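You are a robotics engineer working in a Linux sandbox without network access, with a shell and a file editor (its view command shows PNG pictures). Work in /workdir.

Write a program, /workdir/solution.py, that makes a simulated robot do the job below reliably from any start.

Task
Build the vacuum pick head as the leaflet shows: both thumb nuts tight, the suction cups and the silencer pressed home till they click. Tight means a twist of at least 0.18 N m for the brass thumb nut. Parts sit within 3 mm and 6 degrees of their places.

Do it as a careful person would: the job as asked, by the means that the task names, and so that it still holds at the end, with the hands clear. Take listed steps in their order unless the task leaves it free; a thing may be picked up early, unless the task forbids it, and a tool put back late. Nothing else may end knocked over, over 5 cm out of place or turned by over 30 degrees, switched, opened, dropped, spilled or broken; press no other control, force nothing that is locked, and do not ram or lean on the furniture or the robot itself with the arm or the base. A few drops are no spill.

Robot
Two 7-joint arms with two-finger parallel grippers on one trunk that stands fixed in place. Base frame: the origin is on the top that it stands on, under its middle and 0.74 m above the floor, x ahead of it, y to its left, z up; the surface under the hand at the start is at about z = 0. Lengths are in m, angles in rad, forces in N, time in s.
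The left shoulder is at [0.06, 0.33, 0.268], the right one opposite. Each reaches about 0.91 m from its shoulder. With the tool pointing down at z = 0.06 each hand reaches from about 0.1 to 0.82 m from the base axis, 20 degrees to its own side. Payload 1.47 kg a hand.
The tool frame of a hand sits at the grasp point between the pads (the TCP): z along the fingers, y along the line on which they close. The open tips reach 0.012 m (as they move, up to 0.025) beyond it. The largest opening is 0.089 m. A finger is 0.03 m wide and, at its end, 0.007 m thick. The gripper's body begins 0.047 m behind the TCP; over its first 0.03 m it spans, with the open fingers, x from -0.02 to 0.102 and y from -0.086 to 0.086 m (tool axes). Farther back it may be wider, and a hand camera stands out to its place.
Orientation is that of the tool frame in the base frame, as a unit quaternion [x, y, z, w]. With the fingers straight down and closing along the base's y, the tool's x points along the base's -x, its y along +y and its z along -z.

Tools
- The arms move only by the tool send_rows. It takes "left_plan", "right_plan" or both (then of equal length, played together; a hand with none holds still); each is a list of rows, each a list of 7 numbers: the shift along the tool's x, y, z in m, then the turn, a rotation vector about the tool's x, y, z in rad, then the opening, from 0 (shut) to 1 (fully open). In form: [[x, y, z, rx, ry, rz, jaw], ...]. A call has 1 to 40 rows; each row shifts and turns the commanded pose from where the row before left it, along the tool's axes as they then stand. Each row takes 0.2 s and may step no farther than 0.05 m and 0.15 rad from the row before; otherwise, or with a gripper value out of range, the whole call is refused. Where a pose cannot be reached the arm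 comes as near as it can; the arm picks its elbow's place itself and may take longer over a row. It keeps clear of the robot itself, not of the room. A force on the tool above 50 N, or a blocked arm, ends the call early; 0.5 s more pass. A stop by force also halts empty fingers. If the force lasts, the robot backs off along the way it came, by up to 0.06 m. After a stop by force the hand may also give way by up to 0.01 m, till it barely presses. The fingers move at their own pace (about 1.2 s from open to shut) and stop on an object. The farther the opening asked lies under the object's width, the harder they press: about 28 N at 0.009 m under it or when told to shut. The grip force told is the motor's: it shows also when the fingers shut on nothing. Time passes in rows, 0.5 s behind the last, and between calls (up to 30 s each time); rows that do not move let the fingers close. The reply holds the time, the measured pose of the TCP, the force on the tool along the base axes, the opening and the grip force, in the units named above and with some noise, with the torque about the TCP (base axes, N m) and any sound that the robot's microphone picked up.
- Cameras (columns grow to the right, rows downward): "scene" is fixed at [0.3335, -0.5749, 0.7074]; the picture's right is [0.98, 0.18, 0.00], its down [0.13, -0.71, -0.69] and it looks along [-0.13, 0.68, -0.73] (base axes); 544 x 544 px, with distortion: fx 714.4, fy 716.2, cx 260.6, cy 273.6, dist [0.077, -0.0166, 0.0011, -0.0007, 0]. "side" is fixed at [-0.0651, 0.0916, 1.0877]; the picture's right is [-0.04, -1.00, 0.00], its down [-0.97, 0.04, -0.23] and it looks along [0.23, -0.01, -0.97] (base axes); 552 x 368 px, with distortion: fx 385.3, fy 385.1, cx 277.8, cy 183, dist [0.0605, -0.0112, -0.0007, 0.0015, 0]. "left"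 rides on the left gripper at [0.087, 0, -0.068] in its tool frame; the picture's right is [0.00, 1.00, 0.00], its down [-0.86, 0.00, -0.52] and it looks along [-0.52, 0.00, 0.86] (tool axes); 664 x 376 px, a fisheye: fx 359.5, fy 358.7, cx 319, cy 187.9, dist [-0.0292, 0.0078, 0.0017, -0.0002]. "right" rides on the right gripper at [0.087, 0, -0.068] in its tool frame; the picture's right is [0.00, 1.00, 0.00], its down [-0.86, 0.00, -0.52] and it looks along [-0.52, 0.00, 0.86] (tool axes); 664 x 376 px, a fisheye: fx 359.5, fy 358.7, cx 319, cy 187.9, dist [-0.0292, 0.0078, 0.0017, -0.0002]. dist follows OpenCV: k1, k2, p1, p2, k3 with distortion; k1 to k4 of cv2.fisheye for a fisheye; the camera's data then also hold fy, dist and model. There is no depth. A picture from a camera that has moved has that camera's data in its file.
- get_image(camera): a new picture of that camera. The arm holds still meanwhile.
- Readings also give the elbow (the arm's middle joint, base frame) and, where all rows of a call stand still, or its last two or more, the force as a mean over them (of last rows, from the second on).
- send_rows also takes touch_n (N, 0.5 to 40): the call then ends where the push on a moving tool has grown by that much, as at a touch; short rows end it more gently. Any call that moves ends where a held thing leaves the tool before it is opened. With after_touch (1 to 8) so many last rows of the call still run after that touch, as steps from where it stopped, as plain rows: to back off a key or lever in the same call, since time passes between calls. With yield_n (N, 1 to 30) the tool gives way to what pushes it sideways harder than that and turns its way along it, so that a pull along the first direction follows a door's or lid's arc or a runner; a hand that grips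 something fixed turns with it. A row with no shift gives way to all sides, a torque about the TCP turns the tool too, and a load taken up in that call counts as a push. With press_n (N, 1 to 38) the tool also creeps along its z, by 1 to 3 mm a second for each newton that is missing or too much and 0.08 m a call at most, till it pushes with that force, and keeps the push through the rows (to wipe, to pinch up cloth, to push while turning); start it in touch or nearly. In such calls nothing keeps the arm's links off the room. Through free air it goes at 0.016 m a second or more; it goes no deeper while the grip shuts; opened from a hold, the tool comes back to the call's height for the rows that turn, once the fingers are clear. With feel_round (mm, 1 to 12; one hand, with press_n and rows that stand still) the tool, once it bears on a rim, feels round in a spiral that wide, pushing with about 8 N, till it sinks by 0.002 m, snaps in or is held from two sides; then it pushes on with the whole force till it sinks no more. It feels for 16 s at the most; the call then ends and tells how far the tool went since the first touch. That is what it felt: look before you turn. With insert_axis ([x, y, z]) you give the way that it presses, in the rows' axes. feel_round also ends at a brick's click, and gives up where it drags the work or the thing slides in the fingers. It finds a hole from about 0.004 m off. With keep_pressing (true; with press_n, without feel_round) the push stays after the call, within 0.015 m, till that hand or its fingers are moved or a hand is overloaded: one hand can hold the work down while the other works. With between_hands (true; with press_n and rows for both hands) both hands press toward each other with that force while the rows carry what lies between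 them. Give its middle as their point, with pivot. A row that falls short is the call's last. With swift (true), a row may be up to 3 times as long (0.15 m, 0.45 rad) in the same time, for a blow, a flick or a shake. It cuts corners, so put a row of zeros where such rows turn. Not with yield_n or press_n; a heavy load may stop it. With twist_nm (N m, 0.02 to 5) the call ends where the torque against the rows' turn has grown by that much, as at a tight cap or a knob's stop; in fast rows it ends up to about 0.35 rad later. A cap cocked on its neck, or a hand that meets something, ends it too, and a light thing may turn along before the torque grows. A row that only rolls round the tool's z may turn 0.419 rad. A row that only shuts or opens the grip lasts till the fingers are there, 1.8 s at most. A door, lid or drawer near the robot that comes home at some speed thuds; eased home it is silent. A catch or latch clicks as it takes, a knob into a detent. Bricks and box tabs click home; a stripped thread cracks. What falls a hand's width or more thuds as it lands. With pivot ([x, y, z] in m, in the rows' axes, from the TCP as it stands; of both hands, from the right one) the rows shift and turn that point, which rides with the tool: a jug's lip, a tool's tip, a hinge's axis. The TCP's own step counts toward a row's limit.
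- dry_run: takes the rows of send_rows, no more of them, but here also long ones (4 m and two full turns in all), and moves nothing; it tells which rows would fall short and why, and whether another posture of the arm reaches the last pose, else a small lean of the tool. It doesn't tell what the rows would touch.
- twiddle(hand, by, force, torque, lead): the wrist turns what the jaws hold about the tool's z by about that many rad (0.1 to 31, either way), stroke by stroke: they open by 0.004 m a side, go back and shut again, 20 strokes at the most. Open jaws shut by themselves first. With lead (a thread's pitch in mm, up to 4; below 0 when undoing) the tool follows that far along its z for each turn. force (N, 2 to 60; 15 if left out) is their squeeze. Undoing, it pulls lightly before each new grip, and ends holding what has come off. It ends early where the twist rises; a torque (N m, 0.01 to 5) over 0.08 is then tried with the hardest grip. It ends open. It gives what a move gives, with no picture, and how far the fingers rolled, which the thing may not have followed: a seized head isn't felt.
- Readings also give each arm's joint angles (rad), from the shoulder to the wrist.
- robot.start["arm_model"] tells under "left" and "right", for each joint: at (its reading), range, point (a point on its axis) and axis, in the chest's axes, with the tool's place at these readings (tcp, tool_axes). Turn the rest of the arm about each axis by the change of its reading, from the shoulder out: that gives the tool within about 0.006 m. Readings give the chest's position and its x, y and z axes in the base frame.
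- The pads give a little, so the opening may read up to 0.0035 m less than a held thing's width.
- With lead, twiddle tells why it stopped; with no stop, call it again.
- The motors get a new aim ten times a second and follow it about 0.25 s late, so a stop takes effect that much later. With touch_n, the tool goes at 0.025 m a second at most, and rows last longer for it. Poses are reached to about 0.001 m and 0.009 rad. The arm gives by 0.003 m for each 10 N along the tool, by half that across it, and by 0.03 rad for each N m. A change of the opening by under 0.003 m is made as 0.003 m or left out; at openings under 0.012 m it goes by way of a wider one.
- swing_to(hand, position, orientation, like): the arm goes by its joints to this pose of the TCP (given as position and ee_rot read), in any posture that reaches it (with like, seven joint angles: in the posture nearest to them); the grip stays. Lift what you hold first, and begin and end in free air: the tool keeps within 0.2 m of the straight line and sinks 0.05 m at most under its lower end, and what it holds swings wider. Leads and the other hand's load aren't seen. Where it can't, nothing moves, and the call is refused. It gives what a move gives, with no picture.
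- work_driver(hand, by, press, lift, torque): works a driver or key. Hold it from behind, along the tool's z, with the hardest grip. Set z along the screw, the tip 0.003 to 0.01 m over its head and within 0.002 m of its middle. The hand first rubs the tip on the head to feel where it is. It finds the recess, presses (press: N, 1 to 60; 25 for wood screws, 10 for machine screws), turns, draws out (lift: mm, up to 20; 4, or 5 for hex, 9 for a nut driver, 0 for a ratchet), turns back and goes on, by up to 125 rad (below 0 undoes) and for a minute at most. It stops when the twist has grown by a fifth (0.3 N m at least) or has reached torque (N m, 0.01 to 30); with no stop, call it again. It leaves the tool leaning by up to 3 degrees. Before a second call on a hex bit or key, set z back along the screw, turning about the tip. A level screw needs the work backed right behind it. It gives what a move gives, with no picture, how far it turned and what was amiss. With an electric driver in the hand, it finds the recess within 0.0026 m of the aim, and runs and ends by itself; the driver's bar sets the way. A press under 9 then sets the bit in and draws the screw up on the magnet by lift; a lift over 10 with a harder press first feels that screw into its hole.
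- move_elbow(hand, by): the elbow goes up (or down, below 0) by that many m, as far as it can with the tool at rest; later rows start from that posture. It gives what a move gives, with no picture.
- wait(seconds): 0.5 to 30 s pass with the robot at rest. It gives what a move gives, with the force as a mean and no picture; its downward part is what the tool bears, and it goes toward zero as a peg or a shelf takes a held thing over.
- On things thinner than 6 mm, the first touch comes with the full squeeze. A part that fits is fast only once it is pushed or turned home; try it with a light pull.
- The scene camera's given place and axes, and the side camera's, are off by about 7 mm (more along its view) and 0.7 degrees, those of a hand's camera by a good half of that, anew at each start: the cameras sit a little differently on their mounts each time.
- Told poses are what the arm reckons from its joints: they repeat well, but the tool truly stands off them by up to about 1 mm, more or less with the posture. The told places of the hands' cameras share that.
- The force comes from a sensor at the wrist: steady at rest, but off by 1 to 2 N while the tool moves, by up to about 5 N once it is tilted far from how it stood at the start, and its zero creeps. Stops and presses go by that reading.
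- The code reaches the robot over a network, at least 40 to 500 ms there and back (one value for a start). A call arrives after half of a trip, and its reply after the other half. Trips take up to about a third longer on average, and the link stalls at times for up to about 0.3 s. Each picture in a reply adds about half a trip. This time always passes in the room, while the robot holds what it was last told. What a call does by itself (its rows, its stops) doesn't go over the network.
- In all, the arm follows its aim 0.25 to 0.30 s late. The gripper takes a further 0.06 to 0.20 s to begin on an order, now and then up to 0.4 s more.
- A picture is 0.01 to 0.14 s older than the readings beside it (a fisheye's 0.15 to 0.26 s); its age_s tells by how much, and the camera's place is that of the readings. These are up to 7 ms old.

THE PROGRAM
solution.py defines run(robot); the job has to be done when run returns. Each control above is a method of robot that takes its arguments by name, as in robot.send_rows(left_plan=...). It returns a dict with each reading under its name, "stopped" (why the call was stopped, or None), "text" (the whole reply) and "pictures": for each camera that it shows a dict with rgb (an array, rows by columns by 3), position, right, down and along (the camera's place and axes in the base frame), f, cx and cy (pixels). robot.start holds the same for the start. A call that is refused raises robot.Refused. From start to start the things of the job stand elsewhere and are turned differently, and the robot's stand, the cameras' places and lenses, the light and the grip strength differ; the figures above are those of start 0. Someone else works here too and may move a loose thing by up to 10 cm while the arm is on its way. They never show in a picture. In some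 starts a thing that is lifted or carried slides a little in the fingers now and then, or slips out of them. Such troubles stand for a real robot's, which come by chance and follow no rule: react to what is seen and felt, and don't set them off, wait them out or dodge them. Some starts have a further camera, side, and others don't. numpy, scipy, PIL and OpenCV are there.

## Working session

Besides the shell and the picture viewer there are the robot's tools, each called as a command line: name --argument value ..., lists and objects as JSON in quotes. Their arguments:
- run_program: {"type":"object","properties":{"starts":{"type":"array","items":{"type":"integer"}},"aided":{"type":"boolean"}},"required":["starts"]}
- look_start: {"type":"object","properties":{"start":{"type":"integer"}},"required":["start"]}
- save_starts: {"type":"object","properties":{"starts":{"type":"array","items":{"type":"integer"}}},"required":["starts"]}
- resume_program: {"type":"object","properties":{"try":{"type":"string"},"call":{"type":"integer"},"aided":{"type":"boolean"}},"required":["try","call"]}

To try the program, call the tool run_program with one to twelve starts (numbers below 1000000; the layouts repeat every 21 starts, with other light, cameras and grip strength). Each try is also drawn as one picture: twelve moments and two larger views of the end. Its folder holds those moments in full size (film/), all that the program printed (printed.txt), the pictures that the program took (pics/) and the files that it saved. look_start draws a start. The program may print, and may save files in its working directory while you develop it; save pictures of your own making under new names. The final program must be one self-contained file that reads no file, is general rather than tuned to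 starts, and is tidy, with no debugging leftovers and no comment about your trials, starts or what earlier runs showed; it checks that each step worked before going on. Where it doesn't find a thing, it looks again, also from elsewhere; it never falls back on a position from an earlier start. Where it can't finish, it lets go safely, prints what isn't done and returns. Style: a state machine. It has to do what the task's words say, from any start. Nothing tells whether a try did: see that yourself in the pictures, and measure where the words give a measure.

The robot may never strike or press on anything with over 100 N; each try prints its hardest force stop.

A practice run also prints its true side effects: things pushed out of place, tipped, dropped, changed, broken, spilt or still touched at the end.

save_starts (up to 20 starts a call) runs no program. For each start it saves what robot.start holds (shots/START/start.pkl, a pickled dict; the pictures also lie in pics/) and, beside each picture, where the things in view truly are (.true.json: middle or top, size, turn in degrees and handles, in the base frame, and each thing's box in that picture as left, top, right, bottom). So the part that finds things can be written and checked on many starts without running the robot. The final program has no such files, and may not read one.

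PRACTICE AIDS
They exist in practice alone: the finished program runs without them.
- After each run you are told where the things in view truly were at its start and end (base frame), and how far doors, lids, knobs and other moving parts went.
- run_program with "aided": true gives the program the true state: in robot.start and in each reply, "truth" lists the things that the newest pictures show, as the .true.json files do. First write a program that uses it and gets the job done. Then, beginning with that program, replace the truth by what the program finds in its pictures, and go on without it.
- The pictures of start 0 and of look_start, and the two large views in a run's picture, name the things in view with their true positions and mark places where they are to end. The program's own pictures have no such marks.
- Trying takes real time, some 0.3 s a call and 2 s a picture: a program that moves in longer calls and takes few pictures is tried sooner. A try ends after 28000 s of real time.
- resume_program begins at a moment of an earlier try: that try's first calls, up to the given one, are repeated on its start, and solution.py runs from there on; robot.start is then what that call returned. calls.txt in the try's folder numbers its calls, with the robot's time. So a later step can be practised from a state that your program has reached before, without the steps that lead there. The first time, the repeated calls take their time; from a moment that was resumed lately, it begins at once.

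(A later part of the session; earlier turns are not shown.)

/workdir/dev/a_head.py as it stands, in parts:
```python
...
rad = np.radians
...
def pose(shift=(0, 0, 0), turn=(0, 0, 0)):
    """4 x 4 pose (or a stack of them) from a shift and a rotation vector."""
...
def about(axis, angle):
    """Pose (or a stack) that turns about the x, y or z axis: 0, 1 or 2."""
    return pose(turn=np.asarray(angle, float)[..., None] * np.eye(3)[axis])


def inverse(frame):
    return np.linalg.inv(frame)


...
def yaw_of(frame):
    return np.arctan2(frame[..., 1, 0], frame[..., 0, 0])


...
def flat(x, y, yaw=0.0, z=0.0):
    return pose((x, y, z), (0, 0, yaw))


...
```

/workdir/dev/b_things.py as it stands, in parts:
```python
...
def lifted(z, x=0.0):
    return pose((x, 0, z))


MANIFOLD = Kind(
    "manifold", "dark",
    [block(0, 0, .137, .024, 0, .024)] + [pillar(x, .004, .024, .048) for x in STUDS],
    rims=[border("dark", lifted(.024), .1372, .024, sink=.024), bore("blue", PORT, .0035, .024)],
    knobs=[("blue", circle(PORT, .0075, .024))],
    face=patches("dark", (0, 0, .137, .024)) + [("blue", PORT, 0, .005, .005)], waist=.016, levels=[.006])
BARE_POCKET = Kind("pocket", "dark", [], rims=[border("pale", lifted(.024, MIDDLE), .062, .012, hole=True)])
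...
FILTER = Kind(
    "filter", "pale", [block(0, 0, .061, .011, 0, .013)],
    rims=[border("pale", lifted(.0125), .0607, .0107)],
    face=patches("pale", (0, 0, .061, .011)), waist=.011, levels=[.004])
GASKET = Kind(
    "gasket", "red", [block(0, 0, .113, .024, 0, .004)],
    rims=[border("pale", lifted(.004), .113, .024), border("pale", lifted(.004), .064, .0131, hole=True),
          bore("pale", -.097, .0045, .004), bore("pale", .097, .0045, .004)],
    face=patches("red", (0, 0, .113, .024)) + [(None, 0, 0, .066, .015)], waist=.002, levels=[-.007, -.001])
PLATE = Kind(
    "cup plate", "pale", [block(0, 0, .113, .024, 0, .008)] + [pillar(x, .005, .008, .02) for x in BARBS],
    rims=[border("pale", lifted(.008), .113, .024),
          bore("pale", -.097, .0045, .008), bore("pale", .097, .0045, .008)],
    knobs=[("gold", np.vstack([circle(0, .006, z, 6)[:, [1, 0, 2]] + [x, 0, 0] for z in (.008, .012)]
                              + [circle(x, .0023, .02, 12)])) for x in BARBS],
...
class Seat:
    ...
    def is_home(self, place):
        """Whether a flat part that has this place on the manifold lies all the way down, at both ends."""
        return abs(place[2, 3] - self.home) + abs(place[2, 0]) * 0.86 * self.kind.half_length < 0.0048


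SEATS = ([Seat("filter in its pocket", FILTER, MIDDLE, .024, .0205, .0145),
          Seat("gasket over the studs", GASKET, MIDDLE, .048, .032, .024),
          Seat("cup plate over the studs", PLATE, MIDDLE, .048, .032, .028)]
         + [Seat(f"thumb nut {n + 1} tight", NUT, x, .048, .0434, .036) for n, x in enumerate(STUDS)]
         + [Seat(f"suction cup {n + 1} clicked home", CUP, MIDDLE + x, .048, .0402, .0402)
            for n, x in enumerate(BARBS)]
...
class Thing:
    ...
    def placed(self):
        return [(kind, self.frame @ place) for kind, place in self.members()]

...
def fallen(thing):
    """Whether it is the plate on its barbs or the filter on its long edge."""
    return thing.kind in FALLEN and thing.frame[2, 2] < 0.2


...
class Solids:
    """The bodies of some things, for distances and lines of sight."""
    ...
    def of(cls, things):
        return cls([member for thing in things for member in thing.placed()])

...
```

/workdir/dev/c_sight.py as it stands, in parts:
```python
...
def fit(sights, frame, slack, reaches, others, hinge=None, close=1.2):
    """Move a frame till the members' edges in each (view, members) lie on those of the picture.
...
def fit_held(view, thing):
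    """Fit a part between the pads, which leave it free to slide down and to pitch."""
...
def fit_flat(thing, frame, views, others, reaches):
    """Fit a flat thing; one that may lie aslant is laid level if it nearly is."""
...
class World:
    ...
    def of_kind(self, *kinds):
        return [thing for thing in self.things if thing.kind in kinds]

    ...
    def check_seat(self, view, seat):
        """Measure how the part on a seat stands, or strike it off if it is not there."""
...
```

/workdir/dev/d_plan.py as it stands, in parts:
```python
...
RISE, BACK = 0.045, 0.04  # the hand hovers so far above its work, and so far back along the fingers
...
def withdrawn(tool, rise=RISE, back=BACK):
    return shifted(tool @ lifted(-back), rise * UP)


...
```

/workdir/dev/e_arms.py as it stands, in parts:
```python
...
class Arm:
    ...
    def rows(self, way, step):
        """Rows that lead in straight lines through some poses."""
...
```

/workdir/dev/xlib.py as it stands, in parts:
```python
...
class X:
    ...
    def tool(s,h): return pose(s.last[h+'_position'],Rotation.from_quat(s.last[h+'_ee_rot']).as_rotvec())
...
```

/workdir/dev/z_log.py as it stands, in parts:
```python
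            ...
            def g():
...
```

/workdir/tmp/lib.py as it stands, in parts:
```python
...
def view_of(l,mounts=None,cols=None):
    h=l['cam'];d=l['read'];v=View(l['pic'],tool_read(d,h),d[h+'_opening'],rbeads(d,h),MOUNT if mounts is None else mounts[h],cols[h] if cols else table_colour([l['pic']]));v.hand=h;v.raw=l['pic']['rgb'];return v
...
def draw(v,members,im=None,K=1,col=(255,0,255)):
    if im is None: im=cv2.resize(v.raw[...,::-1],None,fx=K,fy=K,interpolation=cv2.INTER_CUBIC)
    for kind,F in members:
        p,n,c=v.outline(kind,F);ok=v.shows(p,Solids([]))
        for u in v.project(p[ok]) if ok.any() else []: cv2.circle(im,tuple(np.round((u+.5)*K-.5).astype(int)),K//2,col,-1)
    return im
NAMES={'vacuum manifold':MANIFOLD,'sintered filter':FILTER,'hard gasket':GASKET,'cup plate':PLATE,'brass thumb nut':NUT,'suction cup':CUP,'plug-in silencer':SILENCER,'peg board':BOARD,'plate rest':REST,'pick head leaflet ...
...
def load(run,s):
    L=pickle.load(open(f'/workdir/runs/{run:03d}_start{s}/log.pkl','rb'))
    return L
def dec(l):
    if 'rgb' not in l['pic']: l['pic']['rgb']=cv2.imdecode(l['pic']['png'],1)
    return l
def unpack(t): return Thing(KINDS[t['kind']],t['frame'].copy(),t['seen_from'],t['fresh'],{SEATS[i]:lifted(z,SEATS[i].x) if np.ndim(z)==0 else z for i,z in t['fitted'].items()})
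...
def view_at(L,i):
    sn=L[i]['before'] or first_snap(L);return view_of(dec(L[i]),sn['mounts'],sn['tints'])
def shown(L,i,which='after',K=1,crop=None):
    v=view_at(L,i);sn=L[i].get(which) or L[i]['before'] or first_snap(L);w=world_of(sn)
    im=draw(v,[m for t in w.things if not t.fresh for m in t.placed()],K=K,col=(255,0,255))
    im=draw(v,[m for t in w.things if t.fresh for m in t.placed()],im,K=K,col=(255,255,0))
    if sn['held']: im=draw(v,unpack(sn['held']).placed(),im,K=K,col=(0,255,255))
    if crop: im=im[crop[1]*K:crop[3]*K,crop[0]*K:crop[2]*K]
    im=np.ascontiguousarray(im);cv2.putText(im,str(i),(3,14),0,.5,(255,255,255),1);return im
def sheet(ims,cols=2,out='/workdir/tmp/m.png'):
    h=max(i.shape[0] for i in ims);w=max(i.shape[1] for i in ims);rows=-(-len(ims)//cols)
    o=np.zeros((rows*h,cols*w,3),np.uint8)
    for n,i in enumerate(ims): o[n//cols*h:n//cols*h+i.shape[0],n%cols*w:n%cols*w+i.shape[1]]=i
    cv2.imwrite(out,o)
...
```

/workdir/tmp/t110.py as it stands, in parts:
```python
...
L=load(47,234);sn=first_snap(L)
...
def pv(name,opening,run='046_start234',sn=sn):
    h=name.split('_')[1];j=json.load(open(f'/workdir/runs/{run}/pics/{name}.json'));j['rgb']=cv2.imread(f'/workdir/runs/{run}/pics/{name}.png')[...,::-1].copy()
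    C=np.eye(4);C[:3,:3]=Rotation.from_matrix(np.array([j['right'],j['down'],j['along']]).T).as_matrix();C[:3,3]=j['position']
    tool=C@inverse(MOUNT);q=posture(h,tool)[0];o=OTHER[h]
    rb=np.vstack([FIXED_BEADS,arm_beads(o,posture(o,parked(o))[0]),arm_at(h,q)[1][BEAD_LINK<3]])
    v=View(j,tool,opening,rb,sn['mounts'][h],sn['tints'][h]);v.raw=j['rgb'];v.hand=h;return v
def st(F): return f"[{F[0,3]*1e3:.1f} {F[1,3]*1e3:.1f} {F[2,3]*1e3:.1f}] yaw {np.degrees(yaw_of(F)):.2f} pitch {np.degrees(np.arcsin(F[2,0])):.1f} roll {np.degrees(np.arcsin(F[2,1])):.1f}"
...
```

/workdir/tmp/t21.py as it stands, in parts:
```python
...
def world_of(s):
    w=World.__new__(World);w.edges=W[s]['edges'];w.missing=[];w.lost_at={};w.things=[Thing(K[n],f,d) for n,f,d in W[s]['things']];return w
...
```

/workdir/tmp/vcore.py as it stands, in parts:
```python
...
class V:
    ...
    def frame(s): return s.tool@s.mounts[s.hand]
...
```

View /workdir/tmp/m.png

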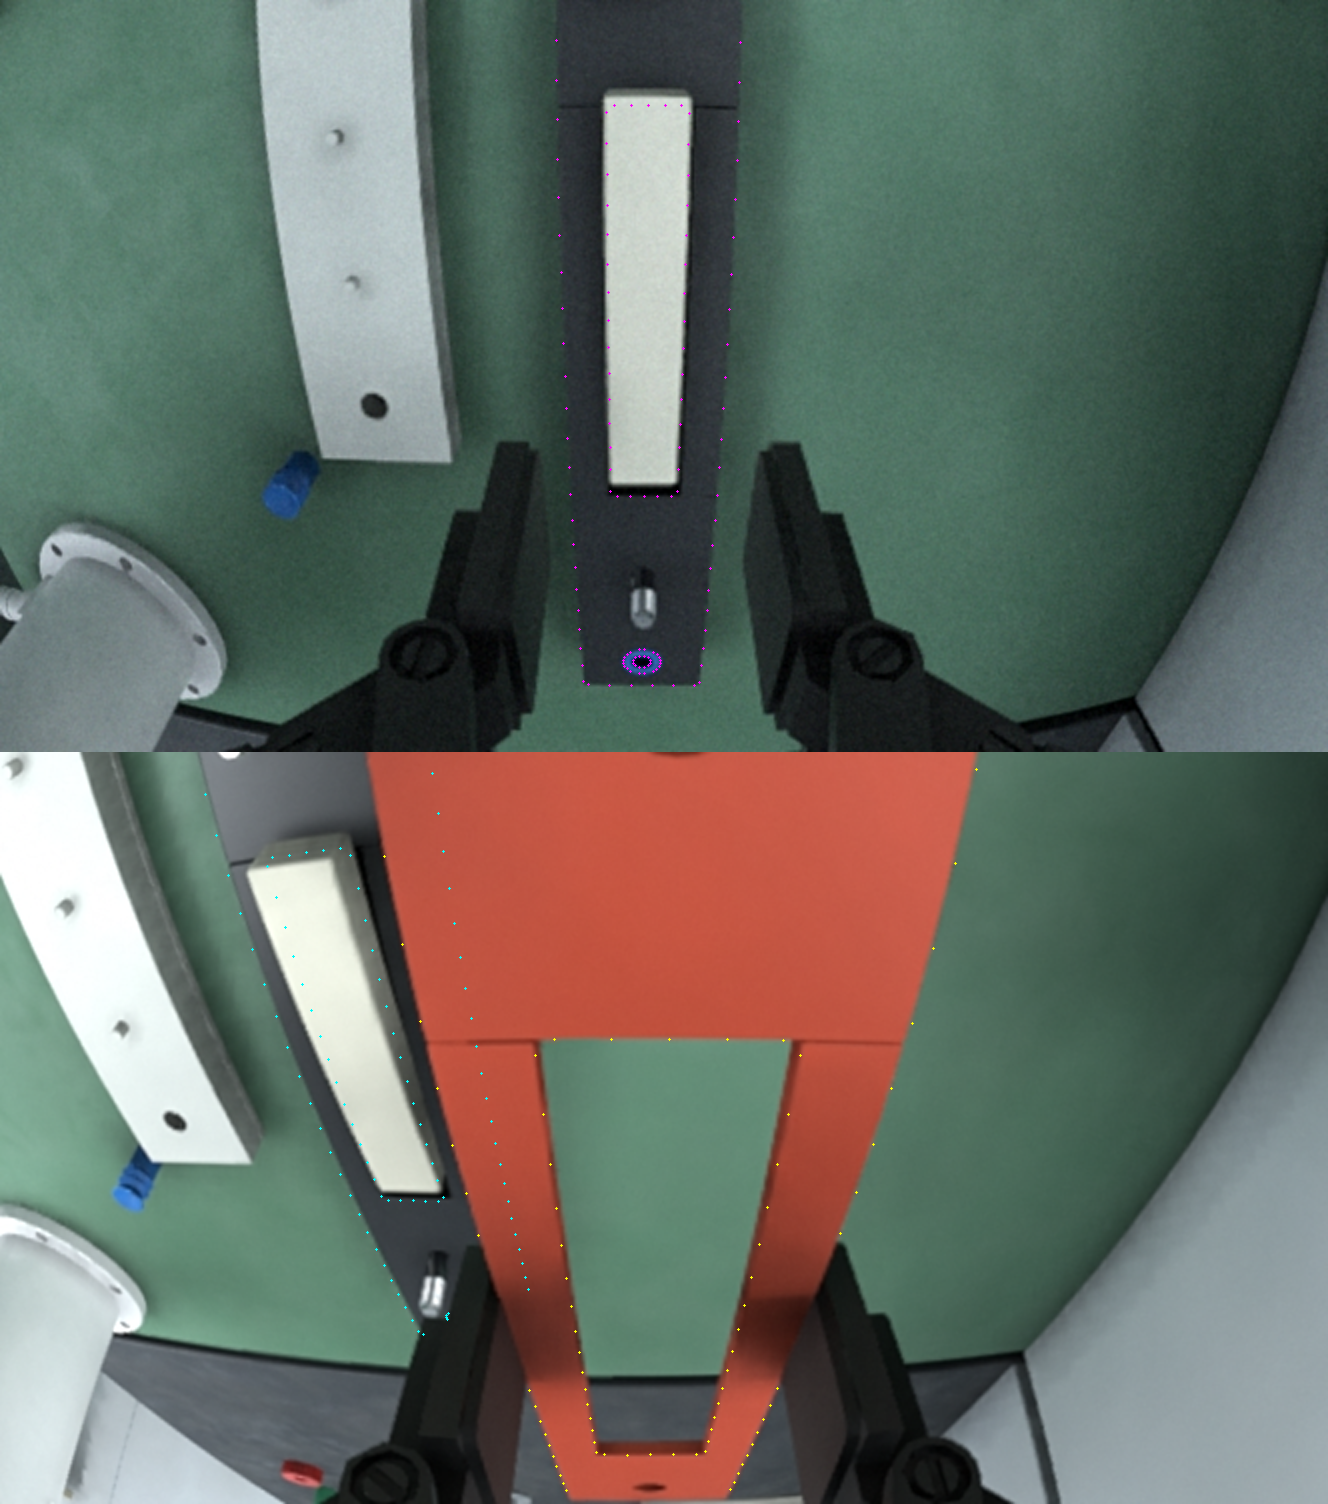

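```bash
cd /workdir/tmp; export OMP_NUM_THREADS=1; sed -n 1,58p ../dev/b_things.py; cat > t112.py <<'EOF'
from t110 import *
base=world_of(next(l['after'] for l in L if l.get('after') and l['after']['todo']==10))
m=base.of_kind(MANIFOLD)[0];m.frame=flat(.340,-.1775,rad(-90.3));m.fitted={}
seat=SEATS[0];ims=[]
def allfits(v,m,before):
    places=[before,seat.place]+[lifted(rise) @ seat.place @ about(1, side * rise / 0.097) for rise in (0.005, 0.011) for side in (1, -1)]
    fs=[fit([(v,[(FILTER,np.eye(4))])],m.frame@p,(.004,.004,.005,0,.03,.02),(10,5,3,2),Solids.of([m])) for p in places]
    for f in fs: print('    ',st(inverse(m.frame)@f.frame),round(f.quality,2))
    return max(fs,key=lambda f:f.quality)
for n in ['110_right','113_right','135_right','156_right']:
    v=pv(n,.05);print(n);f=allfits(v,m,lifted(.0205,seat.x))
    ims.append(draw(v,[(FILTER,f.frame)],draw(v,m.placed()+[(BARE_POCKET,m.frame)],K=3),K=3,col=(255,255,0))[60:840,780:1150])
i=next(i for i,l in enumerate(L) if l.get('after') and l['after']['todo']==10);v=view_at(L,i);m=world_of(L[i]['after']).of_kind(MANIFOLD)[0];m.fitted={};print('047');f=allfits(v,m,lifted(.0205,seat.x))
ims.append(draw(v,[(FILTER,f.frame)],draw(v,m.placed()+[(BARE_POCKET,m.frame)],K=3),K=3,col=(255,255,0))[60:840,780:1150])
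sheet(ims,5)
EOF
python t112.py
```

```text
# ------------------------------------------------------------------ things
# A thing's frame lies in the middle of its underside, with x along its length.

STUDS, MIDDLE, PORT = (-0.1215, 0.0725), -0.0245, 0.1215
BARBS = (-0.05, -0.025, 0.0, 0.025, 0.05)


def block(x, y, half_x, half_y, low, high, corner=0.0):
    """A box with round corners: its pose, and its half sizes with the corners' radius."""
    return pose((x, y, (low + high) / 2)), (half_x, half_y, (high - low) / 2, corner)


def pillar(x, radius, low, high):
    return block(x, 0, radius, radius, low, high, radius)


def circle(x, radius, z, count=24):
    turns = (np.arange(count) + 0.5) * 2 * np.pi / count
    return np.c_[x + radius * np.sin(turns), radius * np.cos(turns), np.full(count, z)]


def lathe(x, profile):
    """Points on a turned shape, from pairs of height and radius."""
    return np.vstack([circle(x, radius, z) for z, radius in profile])


@dataclass
class Rim:
    """Edges across which a colour's channel falls; where a side shows, they lie lower by sink."""
    colour: str
    points: np.ndarray
    along: np.ndarray
    outward: np.ndarray
    sink: float = 0.0
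    side: float = 0.0  # 1 if it shows only from above, -1 if only from below


def border(colour, frame, half_x, half_y, hole=False, sink=0.0):
    """The rim of a rectangle that lies in a frame's xy plane."""
    rows = []
    for axis, length, offset in ((0, half_x, half_y), (1, half_y, half_x)):
        along, outward = np.eye(3)[axis], np.eye(3)[1 - axis]
        steps = np.linspace(-1, 1, int(np.clip(length / 0.004, 5, 26))) * (length - 0.002)
        rows += [(step * along + side * offset * outward, along, side * outward)
                 for side in (1, -1) for step in steps]
    points, along, outward = np.swapaxes(rows, 0, 1) @ frame[:3, :3].T
    return Rim(colour, points + frame[:3, 3], along, -outward if hole else outward, sink)


def bore(colour, x, radius, z, side=1):
    outward = circle(0, 1.0, 0.0, 12)
    return Rim(colour, outward * radius + [x, 0, z], np.cross(UP, outward), -outward, side=side)


def patches(colour, *boxes):
    """Rectangles (x, y, half sizes) of one colour with bare table round them, as seen from above."""
{'left': (array([-3.3, -4.4,  1. ]), array([-0.16,  0.21,  0.11])), 'right': (array([-2.1,  2.1, -6.4]), array([-0.35,  0.11, -0.4 ]))}
110_right
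     [-25.9 -0.9 20.8] yaw 0.02 pitch -0.6 roll 0.0 0.49
     [-24.9 -0.4 11.7] yaw -0.26 pitch -0.9 roll -0.0 0.66
     [-27.3 -0.9 18.3] yaw 0.16 pitch -4.9 roll 0.0 0.97
     [-24.9 -0.9 20.5] yaw -0.23 pitch 2.4 roll 0.0 0.49
     [-28.2 -0.9 20.5] yaw 0.20 pitch -6.3 roll 0.0 0.97
     [-24.3 -0.9 24.3] yaw 0.03 pitch 6.2 roll -0.0 0.49
113_right
     [-25.9 -0.9 20.7] yaw 0.04 pitch -0.6 roll 0.0 0.49
     [-24.9 -0.4 11.7] yaw -0.25 pitch -0.9 roll -0.0 0.63
     [-27.4 -0.9 18.4] yaw 0.18 pitch -5.0 roll 0.0 0.97
     [-24.8 -0.9 20.3] yaw -0.20 pitch 2.4 roll 0.0 0.49
     [-28.2 -0.9 20.5] yaw 0.21 pitch -6.3 roll 0.0 0.97
     [-24.3 -0.9 24.3] yaw 0.09 pitch 6.2 roll -0.0 0.49
135_right
     [-27.6 0.3 20.5] yaw 0.32 pitch -0.5 roll 0.0 0.49
     [-27.0 0.8 11.9] yaw -0.01 pitch -0.6 roll -0.0 0.66
     [-28.4 0.3 19.8] yaw 0.35 pitch -3.2 roll 0.0 0.49
     [-26.7 0.2 19.9] yaw 0.09 pitch 2.5 roll -0.0 0.49
     [-25.1 0.3 19.9] yaw 0.39 pitch -6.1 roll 0.0 0.0
     [-26.3 -0.2 25.5] yaw -0.39 pitch 6.3 roll 0.0 0.49
156_right
     [-28.2 -0.3 20.8] yaw -0.07 pitch -0.5 roll -0.0 0.49
     [-28.0 -0.3 17.9] yaw 0.06 pitch -0.4 roll 0.0 0.49
     [-24.5 -0.3 19.7] yaw -0.01 pitch -3.5 roll -0.0 0.0
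     [-27.4 -0.3 20.3] yaw 0.19 pitch 2.6 roll -0.0 0.49
     [-25.1 -0.3 19.9] yaw 0.03 pitch -6.4 roll 0.0 0.0
     [-26.9 -0.1 25.3] yaw 0.48 pitch 6.3 roll -0.1 0.49
047
     [-23.9 0.0 14.1] yaw 0.20 pitch -0.7 roll 0.0 0.97
     [-23.7 0.0 13.5] yaw 0.20 pitch -0.4 roll 0.0 0.97
     [-24.6 0.0 15.8] yaw 0.16 pitch -1.9 roll 0.0 0.97
     [-23.0 -0.0 15.5] yaw 0.17 pitch 2.6 roll -0.0 0.49
     [-27.4 0.3 23.0] yaw -0.15 pitch -6.0 roll -0.0 0.66
     [-22.6 -0.4 21.1] yaw -0.28 pitch 6.6 roll 0.0 0.49
```

View /workdir/tmp/m.png

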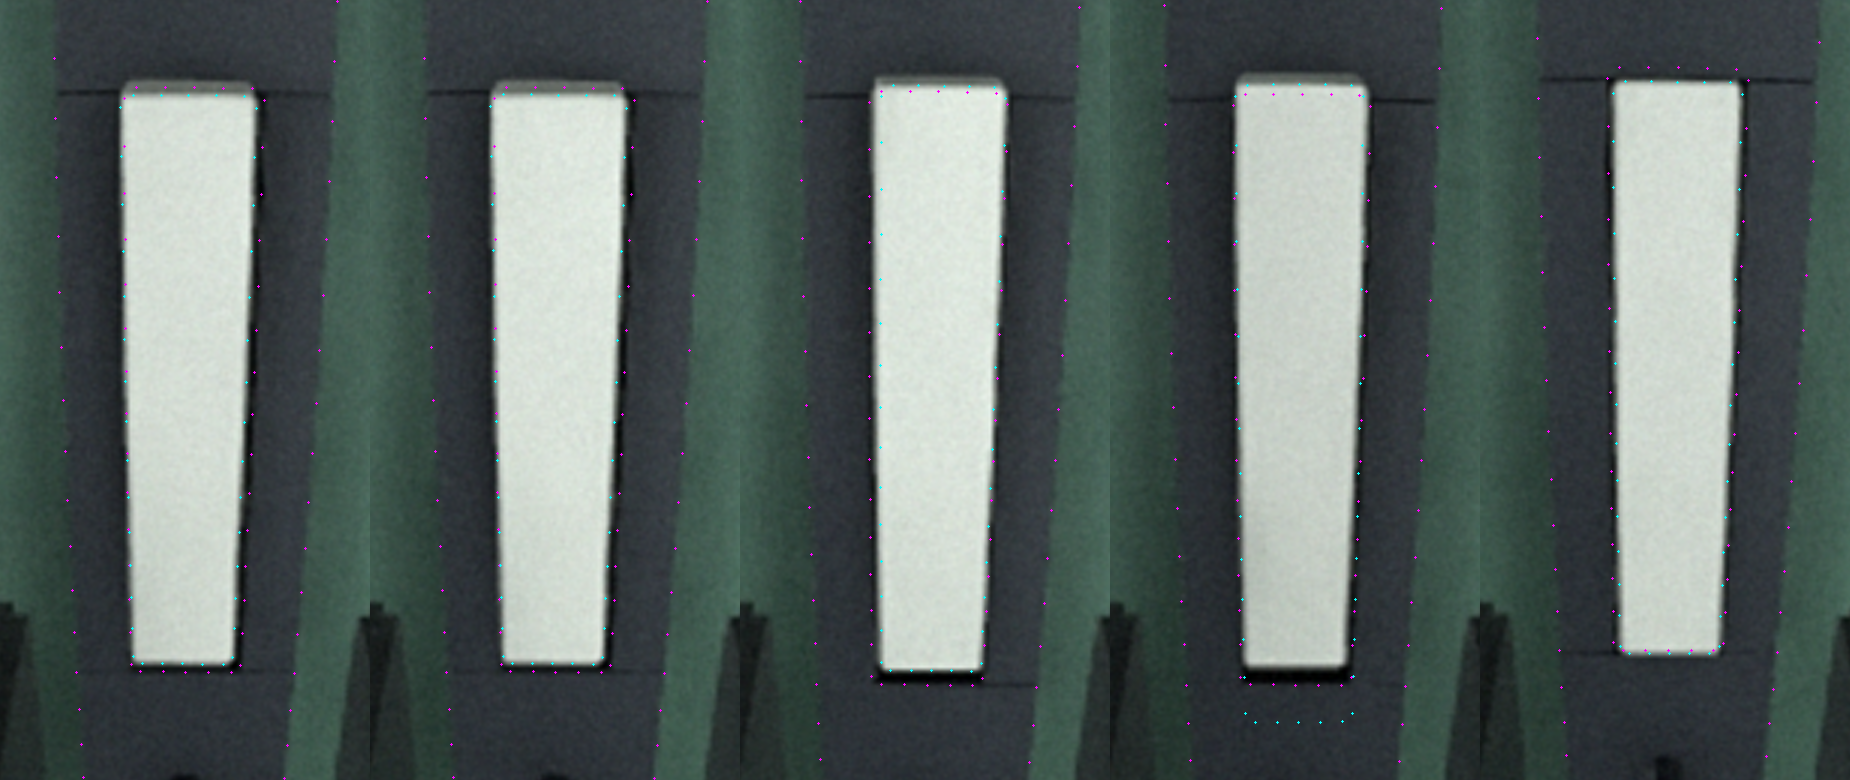

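```bash
cd /workdir; grep -c "" /dev/null; for f in runs/0[34]*_start*/printed.txt; do n=$(grep -E "(filter|gasket|cup plate) is not home" $f | sed 's/.*the \(.*\) is not home/\1/' | sort | uniq -c | tr '\n' ' '); [ -n "$n" ] && echo "$f $n"; done; ls runs/04*/log.pkl | wc -l; ls runs/03*/log.pkl | wc -l
```

```text
0
runs/030_start169/printed.txt       1 cup plate 
runs/033_start171/printed.txt       1 cup plate       4 gasket 
runs/033_start172/printed.txt       2 gasket 
runs/033_start178/printed.txt       1 filter 
runs/037_start183/printed.txt       1 gasket 
runs/044_start209/printed.txt       1 gasket 
runs/045_start224/printed.txt       1 cup plate 
runs/046_start234/printed.txt       3 filter      15 gasket 
30
52
```

```bash
cd /workdir/tmp; export OMP_NUM_THREADS=1; cat > t113.py <<'EOF'
# seat checks of flats in the logs
from lib import *
def st(F): return f"[{F[0,3]*1e3:.1f} {F[1,3]*1e3:.1f} {F[2,3]*1e3:.1f}] y{np.degrees(yaw_of(F)):.1f} p{np.degrees(np.arcsin(F[2,0])):.1f}"
cases=[]
for f in sorted(glob.glob('/workdir/runs/0[34]*_start*/log.pkl')):
    run=int(f.split('/')[-2][:3])
    if run<36: continue
    try: L=pickle.load(open(f,'rb'))
    except Exception: continue
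    for i,l in enumerate(L):
        sn=l.get('before')
        if not sn or sn['todo']<9 or sn['held']: continue
        k=11-sn['todo'];ms=[t for t in sn['things'] if k in t['fitted']]
        if not ms: continue
        cases.append((f.split('/')[-2],i,l))
pickle.dump(cases,open('seatcases.pkl','wb'));print(len(cases))
EOF
time python t113.py
```

```text
150
real	0m1.193s
user	0m0.544s
sys	0m0.583s
```

```bash
cd /workdir/tmp; export OMP_NUM_THREADS=1; sed -i 's/if run<36: continue/if run<30: continue/' t113.py; python t113.py; cat > t114.py <<'EOF'
from lib import *
import t110
def st(F): return f"[{F[0,3]*1e3:.1f} {F[1,3]*1e3:.1f} {F[2,3]*1e3:.1f}] y{np.degrees(yaw_of(F)):.1f} p{np.degrees(np.arcsin(F[2,0])):.1f}"
cases=pickle.load(open('seatcases.pkl','rb'));rows=[]
orig=fit;got=[]
def spy(*a,**k):
    r=orig(*a,**k);got.append(r);return r
fit=spy
def one(name,v,w,seat,t=None):
    got.clear();m=w.of_kind(MANIFOLD)[0];w.check_seat(v,seat)
    if not got: return
    b=max(got,key=lambda f:f.quality);p=inverse(m.frame)@b.frame
    home=seat in m.fitted and seat.is_home(m.fitted[seat])
    true=None if not t else abs(t['centre'][2]-{FILTER:.021,GASKET:.026,PLATE:.038}[seat.kind])<.0016
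    rows.append((seat.kind.name,round(b.quality,2),round(b.shown,2),home,true,st(p),name,t and (t['centre'][2],t['tilt'])))
for name,i,l in cases:
    sn=l['before'];seat=SEATS[11-sn['todo']]
    t=next((t for t in l['truth'] or [] if NAMES.get(t['name']) is seat.kind),None)
    one(f'{name}:{i}',view_of(dec(l),sn['mounts'],sn['tints']),world_of(sn),seat,t);l['pic'].pop('rgb')
for n in ['110_right','135_right','156_right','159_right']:
    w=world_of(next(l['after'] for l in t110.L if l.get('after') and l['after']['todo']==10));m=w.of_kind(MANIFOLD)[0];m.frame=flat(.340,-.1775,rad(-90.3));m.fitted={SEATS[0]:lifted(.0205,SEATS[0].x)}
    v=t110.pv(n,.05);v.__class__=View;one(n,v,w,SEATS[0],dict(centre=[0,0,.026],tilt=5))
for k in ('filter','gasket','cup plate'):
    R=[r for r in rows if r[0]==k];q=np.array([r[1] for r in R if r[4]]);print(k,len(R),'quality of true homes',np.percentile(q,[0,2,5,10,25,50]).round(2))
    for r in sorted(R):
        if r[1]<.7 or not r[3] or r[4] is False: print('   ',*r)
EOF
time python t114.py
```

```text
236
{'left': (array([-3.3, -4.4,  1. ]), array([-0.16,  0.21,  0.11])), 'right': (array([-2.1,  2.1, -6.4]), array([-0.35,  0.11, -0.4 ]))}Traceback (most recent call last):
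  File "/workdir/tmp/t114.py", line 24, in <module>
    R=[r for r in rows if r[0]==k];q=np.array([r[1] for r in R if r[4]]);print(k,len(R),'quality of true homes',np.percentile(q,[0,2,5,10,25,50]).round(2))
                                                                                                                ~~~~~~~~~~~~~^^^^^^^^^^^^^^^^^^^^
    return _quantile_unchecked(
        a, q, axis, out, overwrite_input, method, keepdims, weights)
    return _ureduce(a,
                    func=_quantile_ureduce_func,
    ...<5 lines>...
                    overwrite_input=overwrite_input,
                    method=method)
    r = func(a, **kwargs)
    result = _quantile(arr,
                       quantiles=q,
    ...<2 lines>...
                       out=out,
                       weights=wgt)
    slices_having_nans = np.isnan(arr[-1, ...])
                                  ~~~^^^^^^^^^
IndexError: index -1 is out of bounds for axis 0 with size 0

real	0m16.505s
user	0m15.233s
sys	0m1.088s
```

```bash
cd /workdir/tmp; export OMP_NUM_THREADS=1; sed -i 's/^fit=spy/import lib;lib.fit=spy/' t114.py; time python t114.py
```

```text
{'left': (array([-3.3, -4.4,  1. ]), array([-0.16,  0.21,  0.11])), 'right': (array([-2.1,  2.1, -6.4]), array([-0.35,  0.11, -0.4 ]))}
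filter 76 quality of true homes [0.94 0.94 0.96 0.97 0.97 0.97]
    filter 0.49 1.0 False False [-26.9 -0.1 25.3] y0.5 p6.3 156_right (0.026, 5)
    filter 0.49 1.0 False False [-26.9 -0.1 25.4] y0.5 p6.3 159_right (0.026, 5)
    filter 0.66 1.0 True False [-27.0 0.8 11.9] y-0.0 p-0.6 135_right (0.026, 5)
    filter 0.97 1.0 False False [-28.2 -0.9 20.5] y0.2 p-6.3 110_right (0.026, 5)
    filter 0.97 1.0 False True [-24.0 -0.6 16.5] y-0.1 p-6.2 033_start178:14 (0.021, 0)
gasket 88 quality of true homes [0.88 0.93 0.93 0.93 0.98 0.98]
    gasket 0.79 0.54 False False [-23.7 0.0 29.3] y-0.0 p-3.1 037_start183:22 (0.032, 3)
    gasket 0.81 0.57 False False [-25.0 -0.1 29.1] y-0.0 p-2.8 037_start183:21 (0.032, 3)
    gasket 0.82 0.53 False False [-24.5 0.0 28.6] y-0.0 p-2.9 033_start171:17 (0.032, 3)
    gasket 0.82 0.53 False False [-24.6 0.0 28.9] y0.0 p-2.9 033_start171:21 (0.032, 3)
    gasket 0.82 0.57 False False [-24.2 -1.4 34.4] y0.1 p-0.1 044_start209:19 (0.037, 0)
    gasket 0.83 0.53 False False [-24.7 -0.1 29.0] y-0.1 p-2.7 033_start171:20 (0.032, 3)
    gasket 0.83 0.56 False False [-24.6 0.0 34.4] y-0.0 p-0.1 044_start209:20 (0.037, 0)
    gasket 0.83 0.56 False False [-25.4 -0.1 29.7] y0.1 p-2.9 037_start183:23 (0.032, 3)
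    gasket 0.85 0.53 False False [-24.4 0.0 29.0] y-0.0 p-2.8 033_start171:23 (0.032, 3)
    gasket 0.85 0.53 False False [-24.5 0.0 28.8] y-0.0 p-3.0 033_start171:19 (0.032, 3)
    gasket 0.85 0.53 False False [-24.8 -0.4 29.0] y0.0 p-2.9 033_start171:18 (0.032, 3)
    gasket 0.85 0.53 False False [-25.0 0.4 28.8] y-0.3 p-2.9 033_start171:16 (0.032, 3)
    gasket 0.86 0.55 False False [-24.9 -0.5 28.8] y0.2 p-2.8 033_start171:22 (0.032, 3)
    gasket 0.9 0.56 False False [-24.3 0.2 33.4] y0.1 p0.0 033_start172:21 (0.037, 0)
    gasket 0.9 0.56 False False [-24.5 -0.0 33.4] y0.0 p0.0 033_start172:22 (0.037, 0)
    gasket 0.9 0.56 False False [-24.5 -0.0 33.8] y-0.0 p0.1 033_start172:20 (0.037, 0)
    gasket 0.91 0.56 False False [-23.6 -0.6 33.9] y-0.3 p0.3 033_start172:19 (0.037, 0)
cup plate 76 quality of true homes [0.46 0.51 0.57 0.63 0.71 0.77]
    cup plate 0.46 0.77 True True [-25.0 -0.5 26.8] y0.0 p0.0 033_start182:19 (0.038, 0)
    cup plate 0.49 0.77 True True [-23.8 0.6 27.5] y0.0 p-0.0 037_start188:22 (0.038, 0)
    cup plate 0.54 0.77 True True [-23.6 0.2 28.0] y-0.0 p0.1 037_start183:29 (0.038, 0)
    cup plate 0.55 0.78 True True [-25.0 -0.3 27.3] y0.0 p-0.0 037_start185:22 (0.038, 0)
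    cup plate 0.56 0.78 False False [-24.5 -0.0 30.4] y-0.0 p-1.7 033_start171:28 (0.042, 2)
    cup plate 0.58 0.78 False False [-24.8 -0.3 30.6] y-0.0 p-1.7 033_start171:27 (0.042, 2)
    cup plate 0.6 0.77 True True [-24.7 -0.2 27.3] y-0.0 p0.2 033_start172:26 (0.038, 0)
    cup plate 0.61 0.76 True True [-24.8 0.3 27.3] y0.0 p0.0 047_start234:19 (0.038, 0)
    cup plate 0.62 0.77 True True [-24.6 -0.7 26.8] y0.1 p-0.1 037_start192:21 (0.038, 0)
    cup plate 0.63 0.77 True True [-22.9 -0.2 26.6] y0.0 p0.1 030_start161:19 (0.038, 0)
    cup plate 0.63 0.77 True True [-24.9 -0.0 26.9] y-0.2 p0.2 044_start213:19 (0.038, 0)
    cup plate 0.65 0.76 True True [-24.1 0.5 26.8] y-0.2 p0.4 033_start171:29 (0.038, 0)
    cup plate 0.65 0.77 True True [-25.2 0.2 27.4] y-0.0 p-0.2 039_start194:27 (0.038, 0)
    cup plate 0.66 0.77 True True [-24.9 -0.1 27.5] y-0.1 p0.3 030_start162:25 (0.038, 0)
    cup plate 0.67 0.78 True True [-24.7 -0.0 28.1] y-0.1 p-0.1 044_start205:33 (0.038, 0)
    cup plate 0.68 0.77 True True [-24.3 0.5 27.2] y-0.2 p-0.1 044_start215:23 (0.038, 0)
    cup plate 0.68 0.77 True True [-25.2 -0.5 27.1] y0.2 p-0.3 033_start180:19 (0.038, 0)
    cup plate 0.68 0.78 False False [-24.8 -0.0 34.5] y-0.1 p-0.5 030_start169:31 (0.045, 0)
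    cup plate 0.69 0.79 True True [-26.1 -0.2 27.3] y0.1 p-0.1 045_start223:21 (0.038, 0)
    cup plate 0.7 0.78 False False [-24.2 -0.7 33.9] y0.2 p0.1 030_start169:30 (0.045, 0)
    cup plate 0.74 0.79 True False [-25.7 -0.3 32.3] y0.1 p0.1 033_start179:28 (0.045, 0)
    cup plate 0.88 0.77 False False [-24.5 0.3 31.9] y0.1 p2.2 045_start224:20 (0.042, 2)
    cup plate 0.91 0.76 False False [-24.4 0.0 31.5] y-0.0 p2.4 045_start224:21 (0.042, 2)
real	0m17.344s
user	0m15.876s
sys	0m1.248s
```

```bash
cd /workdir/tmp; export OMP_NUM_THREADS=1; cat res.py; sed -n 1,10p ../dev/d_plan.py; sed -n 118,195p ../dev/d_plan.py; cat > t115.py <<'EOF'
from lib import *
cases=[]
for f in sorted(glob.glob('/workdir/runs/04*_start*/log.pkl')+glob.glob('/workdir/runs/03[3-9]_start*/log.pkl')):
    L=pickle.load(open(f,'rb'))
    for i,l in enumerate(L):
        sn=l.get('before')
        if sn and sn['held'] and l.get('after') and l['after']['held'] and sn['held']['kind'] in('filter','gasket','cup plate'): cases.append((f.split('/')[-2],i,l))
pickle.dump(cases,open('heldcases.pkl','wb'));print(len(cases))
EOF
python t115.py; cat > t116.py <<'EOF'
from lib import *
import collections
cases=pickle.load(open('heldcases.pkl','rb'));rng=np.random.default_rng(0);C=collections.Counter();Q=collections.defaultdict(list);t0=time.process_time();n=0
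for name,i,l in cases[::int(sys.argv[1])]:
    sn=l['before'];v=view_of(dec(l),sn['mounts'],sn['tints']);t=unpack(sn['held']);t.frame=v.tool@sn['hold']
    if fallen(t): continue
    ref=fit_held(v,t);Q[t.kind.name].append(round(ref.quality,2))
    if np.abs(ref.frame-v.tool@l['after']['hold']).max()>.002: print('changed',name,i,t.kind.name,round(ref.quality,2),np.round(1e3*(inverse(v.tool@l['after']['hold'])@ref.frame)[:3,3],1))
    for dx in (-.007,-.004,.004,.007):
        t.frame=ref.frame@pose((dx,0,rng.uniform(-.002,.003)),(0,rad(rng.uniform(-3,3)),0));f=fit_held(v,t);n+=1
        e=np.abs((inverse(ref.frame)@f.frame)[0,3])
        C[t.kind.name,abs(dx),'ok' if f.quality>.5 and e<.0015 else 'WRONG' if f.quality>.5 else 'unsure']+=1
        if f.quality>.5 and e>=.0015: Q['wrong '+t.kind.name].append(round(f.quality,2))
    l['pic'].pop('rgb')
for k in sorted(C): print(k,C[k])
for k in Q: print(k,len(Q[k]),np.percentile(Q[k],[0,5,10,25,50,75,100]).round(2))
print((time.process_time()-t0)/n)
EOF
time python t116.py 3
```

```text
# res.py run start picture [n seats] [code file]: build solution.py that resumes after this picture; prints the call number
import pickle,sys,base64,subprocess,re
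run,s,i=int(sys.argv[1]),sys.argv[2],int(sys.argv[3]);d=f'/workdir/runs/{run:03d}_start{s}'
l=pickle.load(open(d+'/log.pkl','rb'))[i];sn=dict(l['after'],hand=l['cam'],n=int(sys.argv[4]) if len(sys.argv)>4 else 99,code=open(sys.argv[5]).read() if len(sys.argv)>5 else '')
subprocess.run('/workdir/build.sh',shell=True,cwd='/workdir')
t=open('/workdir/solution.py').read().replace("RESUME=''","RESUME='"+base64.b64encode(pickle.dumps(sn)).decode()+"'");open('/workdir/solution.py','w').write(t)
c=[x for x in open(d+'/calls.txt') if 'get_image' in x];print(c[i].strip()[:100],l['read']['clock'])


# ------------------------------------------------------------ planning ways

FIXED_BEADS = np.vstack([POST_BEADS, base_beads("left"), base_beads("right")])
COLUMNS = [Thing(COLUMN, flat(*base_of(hand))) for hand in HANDS] + [Thing(POST, np.eye(4))]
NO_LOAD = np.zeros((0, 4))
ROOMY, HIGH = 0.02, 0.33


NUT_TIP = 7 / 6           # quarter turns from upright at which an overturned nut drops onto its rim
SPOTS = np.dstack(np.mgrid[-0.1:0.62:0.02, -0.84:0.85:0.02, 0:1][:, :, :, 0]).reshape(-1, 3)


def withdrawn(tool, rise=RISE, back=BACK):
    return shifted(tool @ lifted(-back), rise * UP)


def alike(one, other):
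    """Whether two tool poses are so near that what was seen from one holds for the other."""
    change = inverse(one) @ other
    return np.linalg.norm(change[:3, 3]) < 0.03 and np.linalg.norm(turn_of(change)) < 0.4


def lowest_corner(tool, width):
    """Height of the lowest corner of fingers that are shut on a width."""
    x, y, z, height = np.moveaxis(tool[..., 2, :], -1, 0)
    return height + tip(width) * z - HALF_FINGER * abs(x) - (width / 2 + 0.007) * abs(y)


def above(tool, width, level):
    """A tool pose, raised if need be till fingers that are shut on a width are above a level."""
    return shifted(tool, np.maximum(level - lowest_corner(tool, width), 0)[..., None] * UP)


def grasp(kind, lean, x, level):
    """The tool's pose over a stance, with the fingers' lowest corner at x and at a level."""
    return tool_at((x, 0, level), 0, lean) @ pose((np.copysign(HALF_FINGER, lean), 0, -tip(kind.width)))


def tipping_grasp(kind):
    """The grasp on a lying part with which its far end can be stood on the table."""
    return grasp(kind, rad(60), kind.top / 2 - 0.0165, 0.001)


def centred_grasp(kind, lean, shift, level, waist):
    rise, slope = max(waist - level, 0.002), np.tan(abs(lean)) + 1e-9
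    ahead = min(rise / slope, 2 * HALF_FINGER / np.cos(lean) - rise * slope)
    return grasp(kind, lean, shift - np.copysign(1, lean) * (ahead - rise * slope) / 2, level)


def upright_grasp(kind):
    return centred_grasp(kind, 0.0, 0.0, max(kind.levels[0], 0.0), kind.waist)


def shared_grasp(kind, lean=0.0):
    """A grasp on a flat part that leaves room for the other hand beside it."""
    return centred_grasp(kind, lean, -0.026 if lean > 0 else 0.026, kind.levels[0] - 0.003, kind.waist)


def grasps(thing):
    """The ways to take a thing, the best first: a cost, an opening and the tool's pose over its stance."""
    if fallen(thing) and (thing.kind is FILTER or not aslant(thing, STEEP + rad(10))):
        width = thing.kind.top if thing.kind is FILTER else thing.kind.width
        return [(toll + 2 * abs(lean), width + play, shared_grasp(thing.kind, lean))
                for lean in LEANS[:5] for toll, play in PLAYS]
    if aslant(thing, STEEP):
        return []
    kind, quarters = thing.kind, attitude(thing) * thing.kind.round
    levels = [kind.levels, [0.001, 0.0055], kind.levels[:1]][quarters]
    waist = kind.width / 2 if quarters == 1 else kind.waist
    shifts = [0] + [side * shift for shift in SHIFTS.get(kind, []) for side in (1, -1)]
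    ways = [(15 * abs(shift), 0.0, shift, kind.width) for shift in shifts]
    if quarters == 1:  # a part that has rolled to an awkward place is taken off centre, askew or by its ends
        turns = {0.0: kind.width, SKEW: kind.width + 0.005, -SKEW: kind.width + 0.005, np.pi / 2: kind.top}
        ways += [(1 + 3 * abs(turn) + 100 * abs(shift), turn, shift, width)
                 for turn, width in turns.items() for shift in (0, 0.009, -0.009) if turn or shift]
    out = [(cost + 2 * abs(lean) + 0.4 * n, width, about(2, turn) @ centred_grasp(kind, lean, shift, level, waist))
           for cost, turn, shift, width in ways for lean in LEANS for n, level in enumerate(levels)]
    if kind.round and quarters != 1:  # or short of its middle, if it stands close to something
        out += [(1.5 + 2 * abs(lean), kind.width, centred_grasp(kind, lean, -0.005 * np.sign(lean), levels[0], waist))
                for lean in LEANS[1:]]
    if quarters == 1 or (quarters and kind is not NUT):
        out.append((0.0, kind.width, resting(kind, quarters) @ inverse(resting(kind, 1)) @ tipping_grasp(kind)))
    return sorted(((cost + toll, width + play, tool) for cost, width, tool in out
                   for toll, play in PLAYS), key=lambda way: way[0])


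228
changed 037_start183 12 filter 0.49 [ 0.1 -0.1 -0. ]
changed 037_start191 14 filter 0.49 [ 8.9  0.3 -7.3]
changed 045_start219 16 filter 0.0 [ 0.1  0.  -0.6]
changed 045_start226 17 gasket 0.19 [-0.8 -0.1 -0.3]
('cup plate', 0.004, 'WRONG') 9
('cup plate', 0.004, 'ok') 26
('cup plate', 0.004, 'unsure') 19
('cup plate', 0.007, 'WRONG') 3
('cup plate', 0.007, 'unsure') 51
('filter', 0.004, 'WRONG') 23
('filter', 0.004, 'ok') 2
('filter', 0.004, 'unsure') 19
('filter', 0.007, 'WRONG') 17
('filter', 0.007, 'unsure') 27
('gasket', 0.004, 'WRONG') 9
('gasket', 0.004, 'ok') 3
('gasket', 0.004, 'unsure') 42
('gasket', 0.007, 'WRONG') 8
('gasket', 0.007, 'unsure') 46
filter 22 [0.   0.49 0.52 0.8  0.9  0.97 0.97]
wrong filter 40 [0.52 0.54 0.57 0.6  0.82 0.87 0.97]
cup plate 27 [0.52 0.6  0.65 0.77 0.83 0.86 0.96]
wrong cup plate 12 [0.5  0.51 0.52 0.58 0.59 0.62 0.75]
gasket 27 [0.19 0.63 0.75 0.78 0.85 0.94 0.99]
wrong gasket 17 [0.52 0.53 0.53 0.57 0.67 0.76 0.81]
0.10816597620065789
real	0m33.950s
user	0m33.300s
sys	0m0.151s
```

```bash
cd /workdir/tmp; export OMP_NUM_THREADS=1; grep -n "^RISE\|^LIFT\|RISE, \|BACK, " ../dev/d_plan.py | head -4; cat > t117.py <<'EOF'
from t110 import *
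v=pv('082_right',.055);t=Thing(FILTER,flat(.078,.139,rad(-96)))
f=fit_flat(t,t.frame,[v],Solids([]),(10,6,3,2));print('loose',st(f.frame),f.quality)
pick=v.tool.copy();pick=withdrawn(pick,-RISE,-BACK);print('pick',st(pick),st(inverse(f.frame)@pick))
hold=inverse(pick)@f.frame
v=pv('092_right',.0205);t.frame=v.tool@hold;g=fit_held(v,t);print('held',st(inverse(t.frame)@g.frame),g.quality,st(g.frame))
im=draw(v,t.placed(),K=2);im=draw(v,[(FILTER,g.frame)],im,K=2,col=(255,255,0))
v2=pv('110_right',.05);print('place',st(withdrawn(v2.tool,-RISE,-BACK)))
i=next(i for i,l in enumerate(L) if l['before'] and l['before']['held'] and l['before']['held']['kind']=='filter')
sheet([im[:,400:900],shown(L,i,K=2)[:,400:900]],2)
EOF
python t117.py
```

```text
108:RISE, BACK = 0.045, 0.04  # the hand hovers so far above its work, and so far back along the fingers
110:LIFT = 0.02               # a part leaves and meets the table straight up and down over this height
122:def withdrawn(tool, rise=RISE, back=BACK):
429:            stages = [tools, shifted(tools, ways[n]), withdrawn(tools, RISE, 0), withdrawn(tools)]
{'left': (array([-3.3, -4.4,  1. ]), array([-0.16,  0.21,  0.11])), 'right': (array([-2.1,  2.1, -6.4]), array([-0.35,  0.11, -0.4 ]))}
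loose [77.9 139.6 0.0] yaw -96.17 pitch -0.0 roll 0.0 0.94339841534222
pick [76.9 112.0 28.2] yaw 84.58 pitch 0.1 roll 0.1 [27.6 2.0 28.1] yaw -179.25 pitch 0.1 roll 0.1
held [-3.2 -0.0 5.9] yaw 0.01 pitch -7.5 roll -0.1 0.18908058607787 [262.6 -123.0 105.0] yaw -90.98 pitch -7.4 roll -0.2
place [339.7 -151.9 47.8] yaw 89.84 pitch 2.4 roll 0.1
```

View /workdir/tmp/m.png

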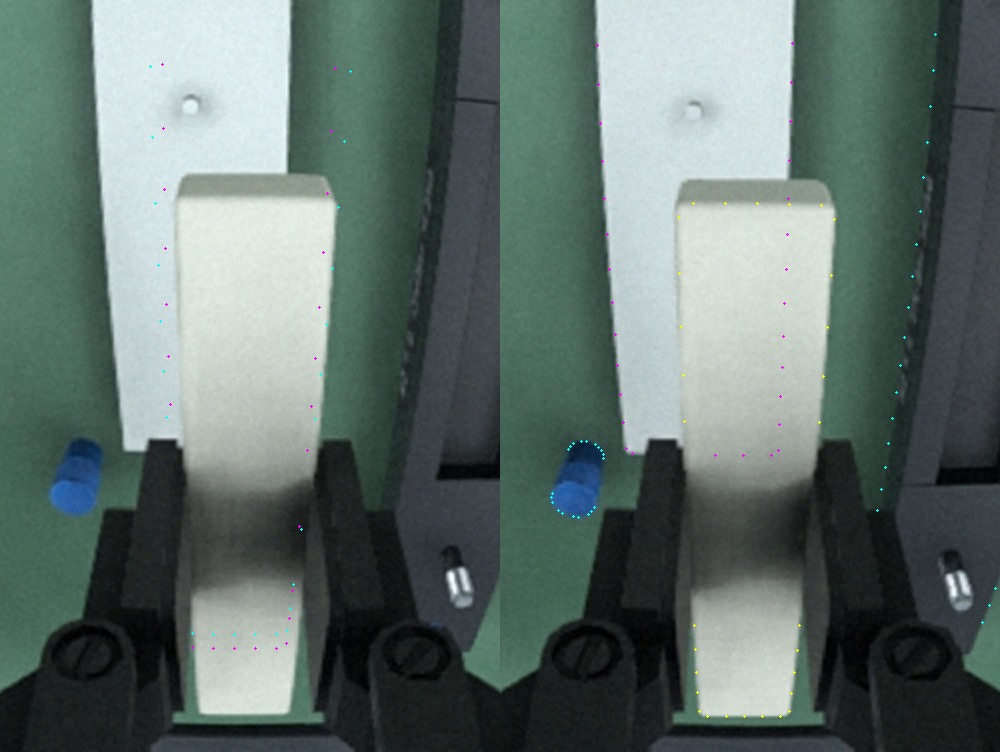

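```bash
cd /workdir/tmp; export OMP_NUM_THREADS=1; cat > t117.py <<'EOF'
from t110 import *
import lib
i=next(i for i,l in enumerate(L) if l['before'] and l['before']['held'] and l['before']['held']['kind']=='filter')
hold=L[i]['before']['hold'];print(st(hold))
orig=fit
def spy(*a,**k):
    r=orig(*a,**k);print('     ',st(inverse(t.frame)@r.frame),round(r.quality,2));return r
lib.fit=spy;ims=[]
for v in (pv('092_right',.0205),view_at(L,i)):
    t=Thing(FILTER,v.tool@hold);g=fit_held(v,t);print('held',st(inverse(t.frame)@g.frame),g.quality,st(g.frame))
    im=draw(v,t.placed(),K=2);ims.append(draw(v,[(FILTER,g.frame)],im,K=2,col=(255,255,0))[:,400:900])
sheet(ims,2)
EOF
python t117.py
```

```text
{'left': (array([-3.3, -4.4,  1. ]), array([-0.16,  0.21,  0.11])), 'right': (array([-2.1,  2.1, -6.4]), array([-0.35,  0.11, -0.4 ]))}
[-0.4 -0.0 28.2] yaw -0.00 pitch -0.0 roll -0.0
      [0.1 0.1 -0.1] yaw -0.04 pitch 0.3 roll 0.0 0.74
      [-1.0 -0.2 -1.7] yaw -0.21 pitch -0.7 roll -0.0 0.94
held [-1.0 -0.2 -1.7] yaw -0.21 pitch -0.7 roll -0.0 0.9359610252473096 [264.2 -155.2 97.4] yaw 89.56 pitch -0.8 roll 0.0
      [-0.8 0.1 -0.1] yaw 0.01 pitch 0.3 roll -0.0 0.74
      [-2.1 -0.2 -2.0] yaw -0.18 pitch -0.9 roll -0.0 0.94
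held [-2.1 -0.2 -2.0] yaw -0.18 pitch -0.9 roll -0.0 0.9359614794083342 [264.1 -155.0 97.5] yaw 89.91 pitch -0.9 roll 0.3
```

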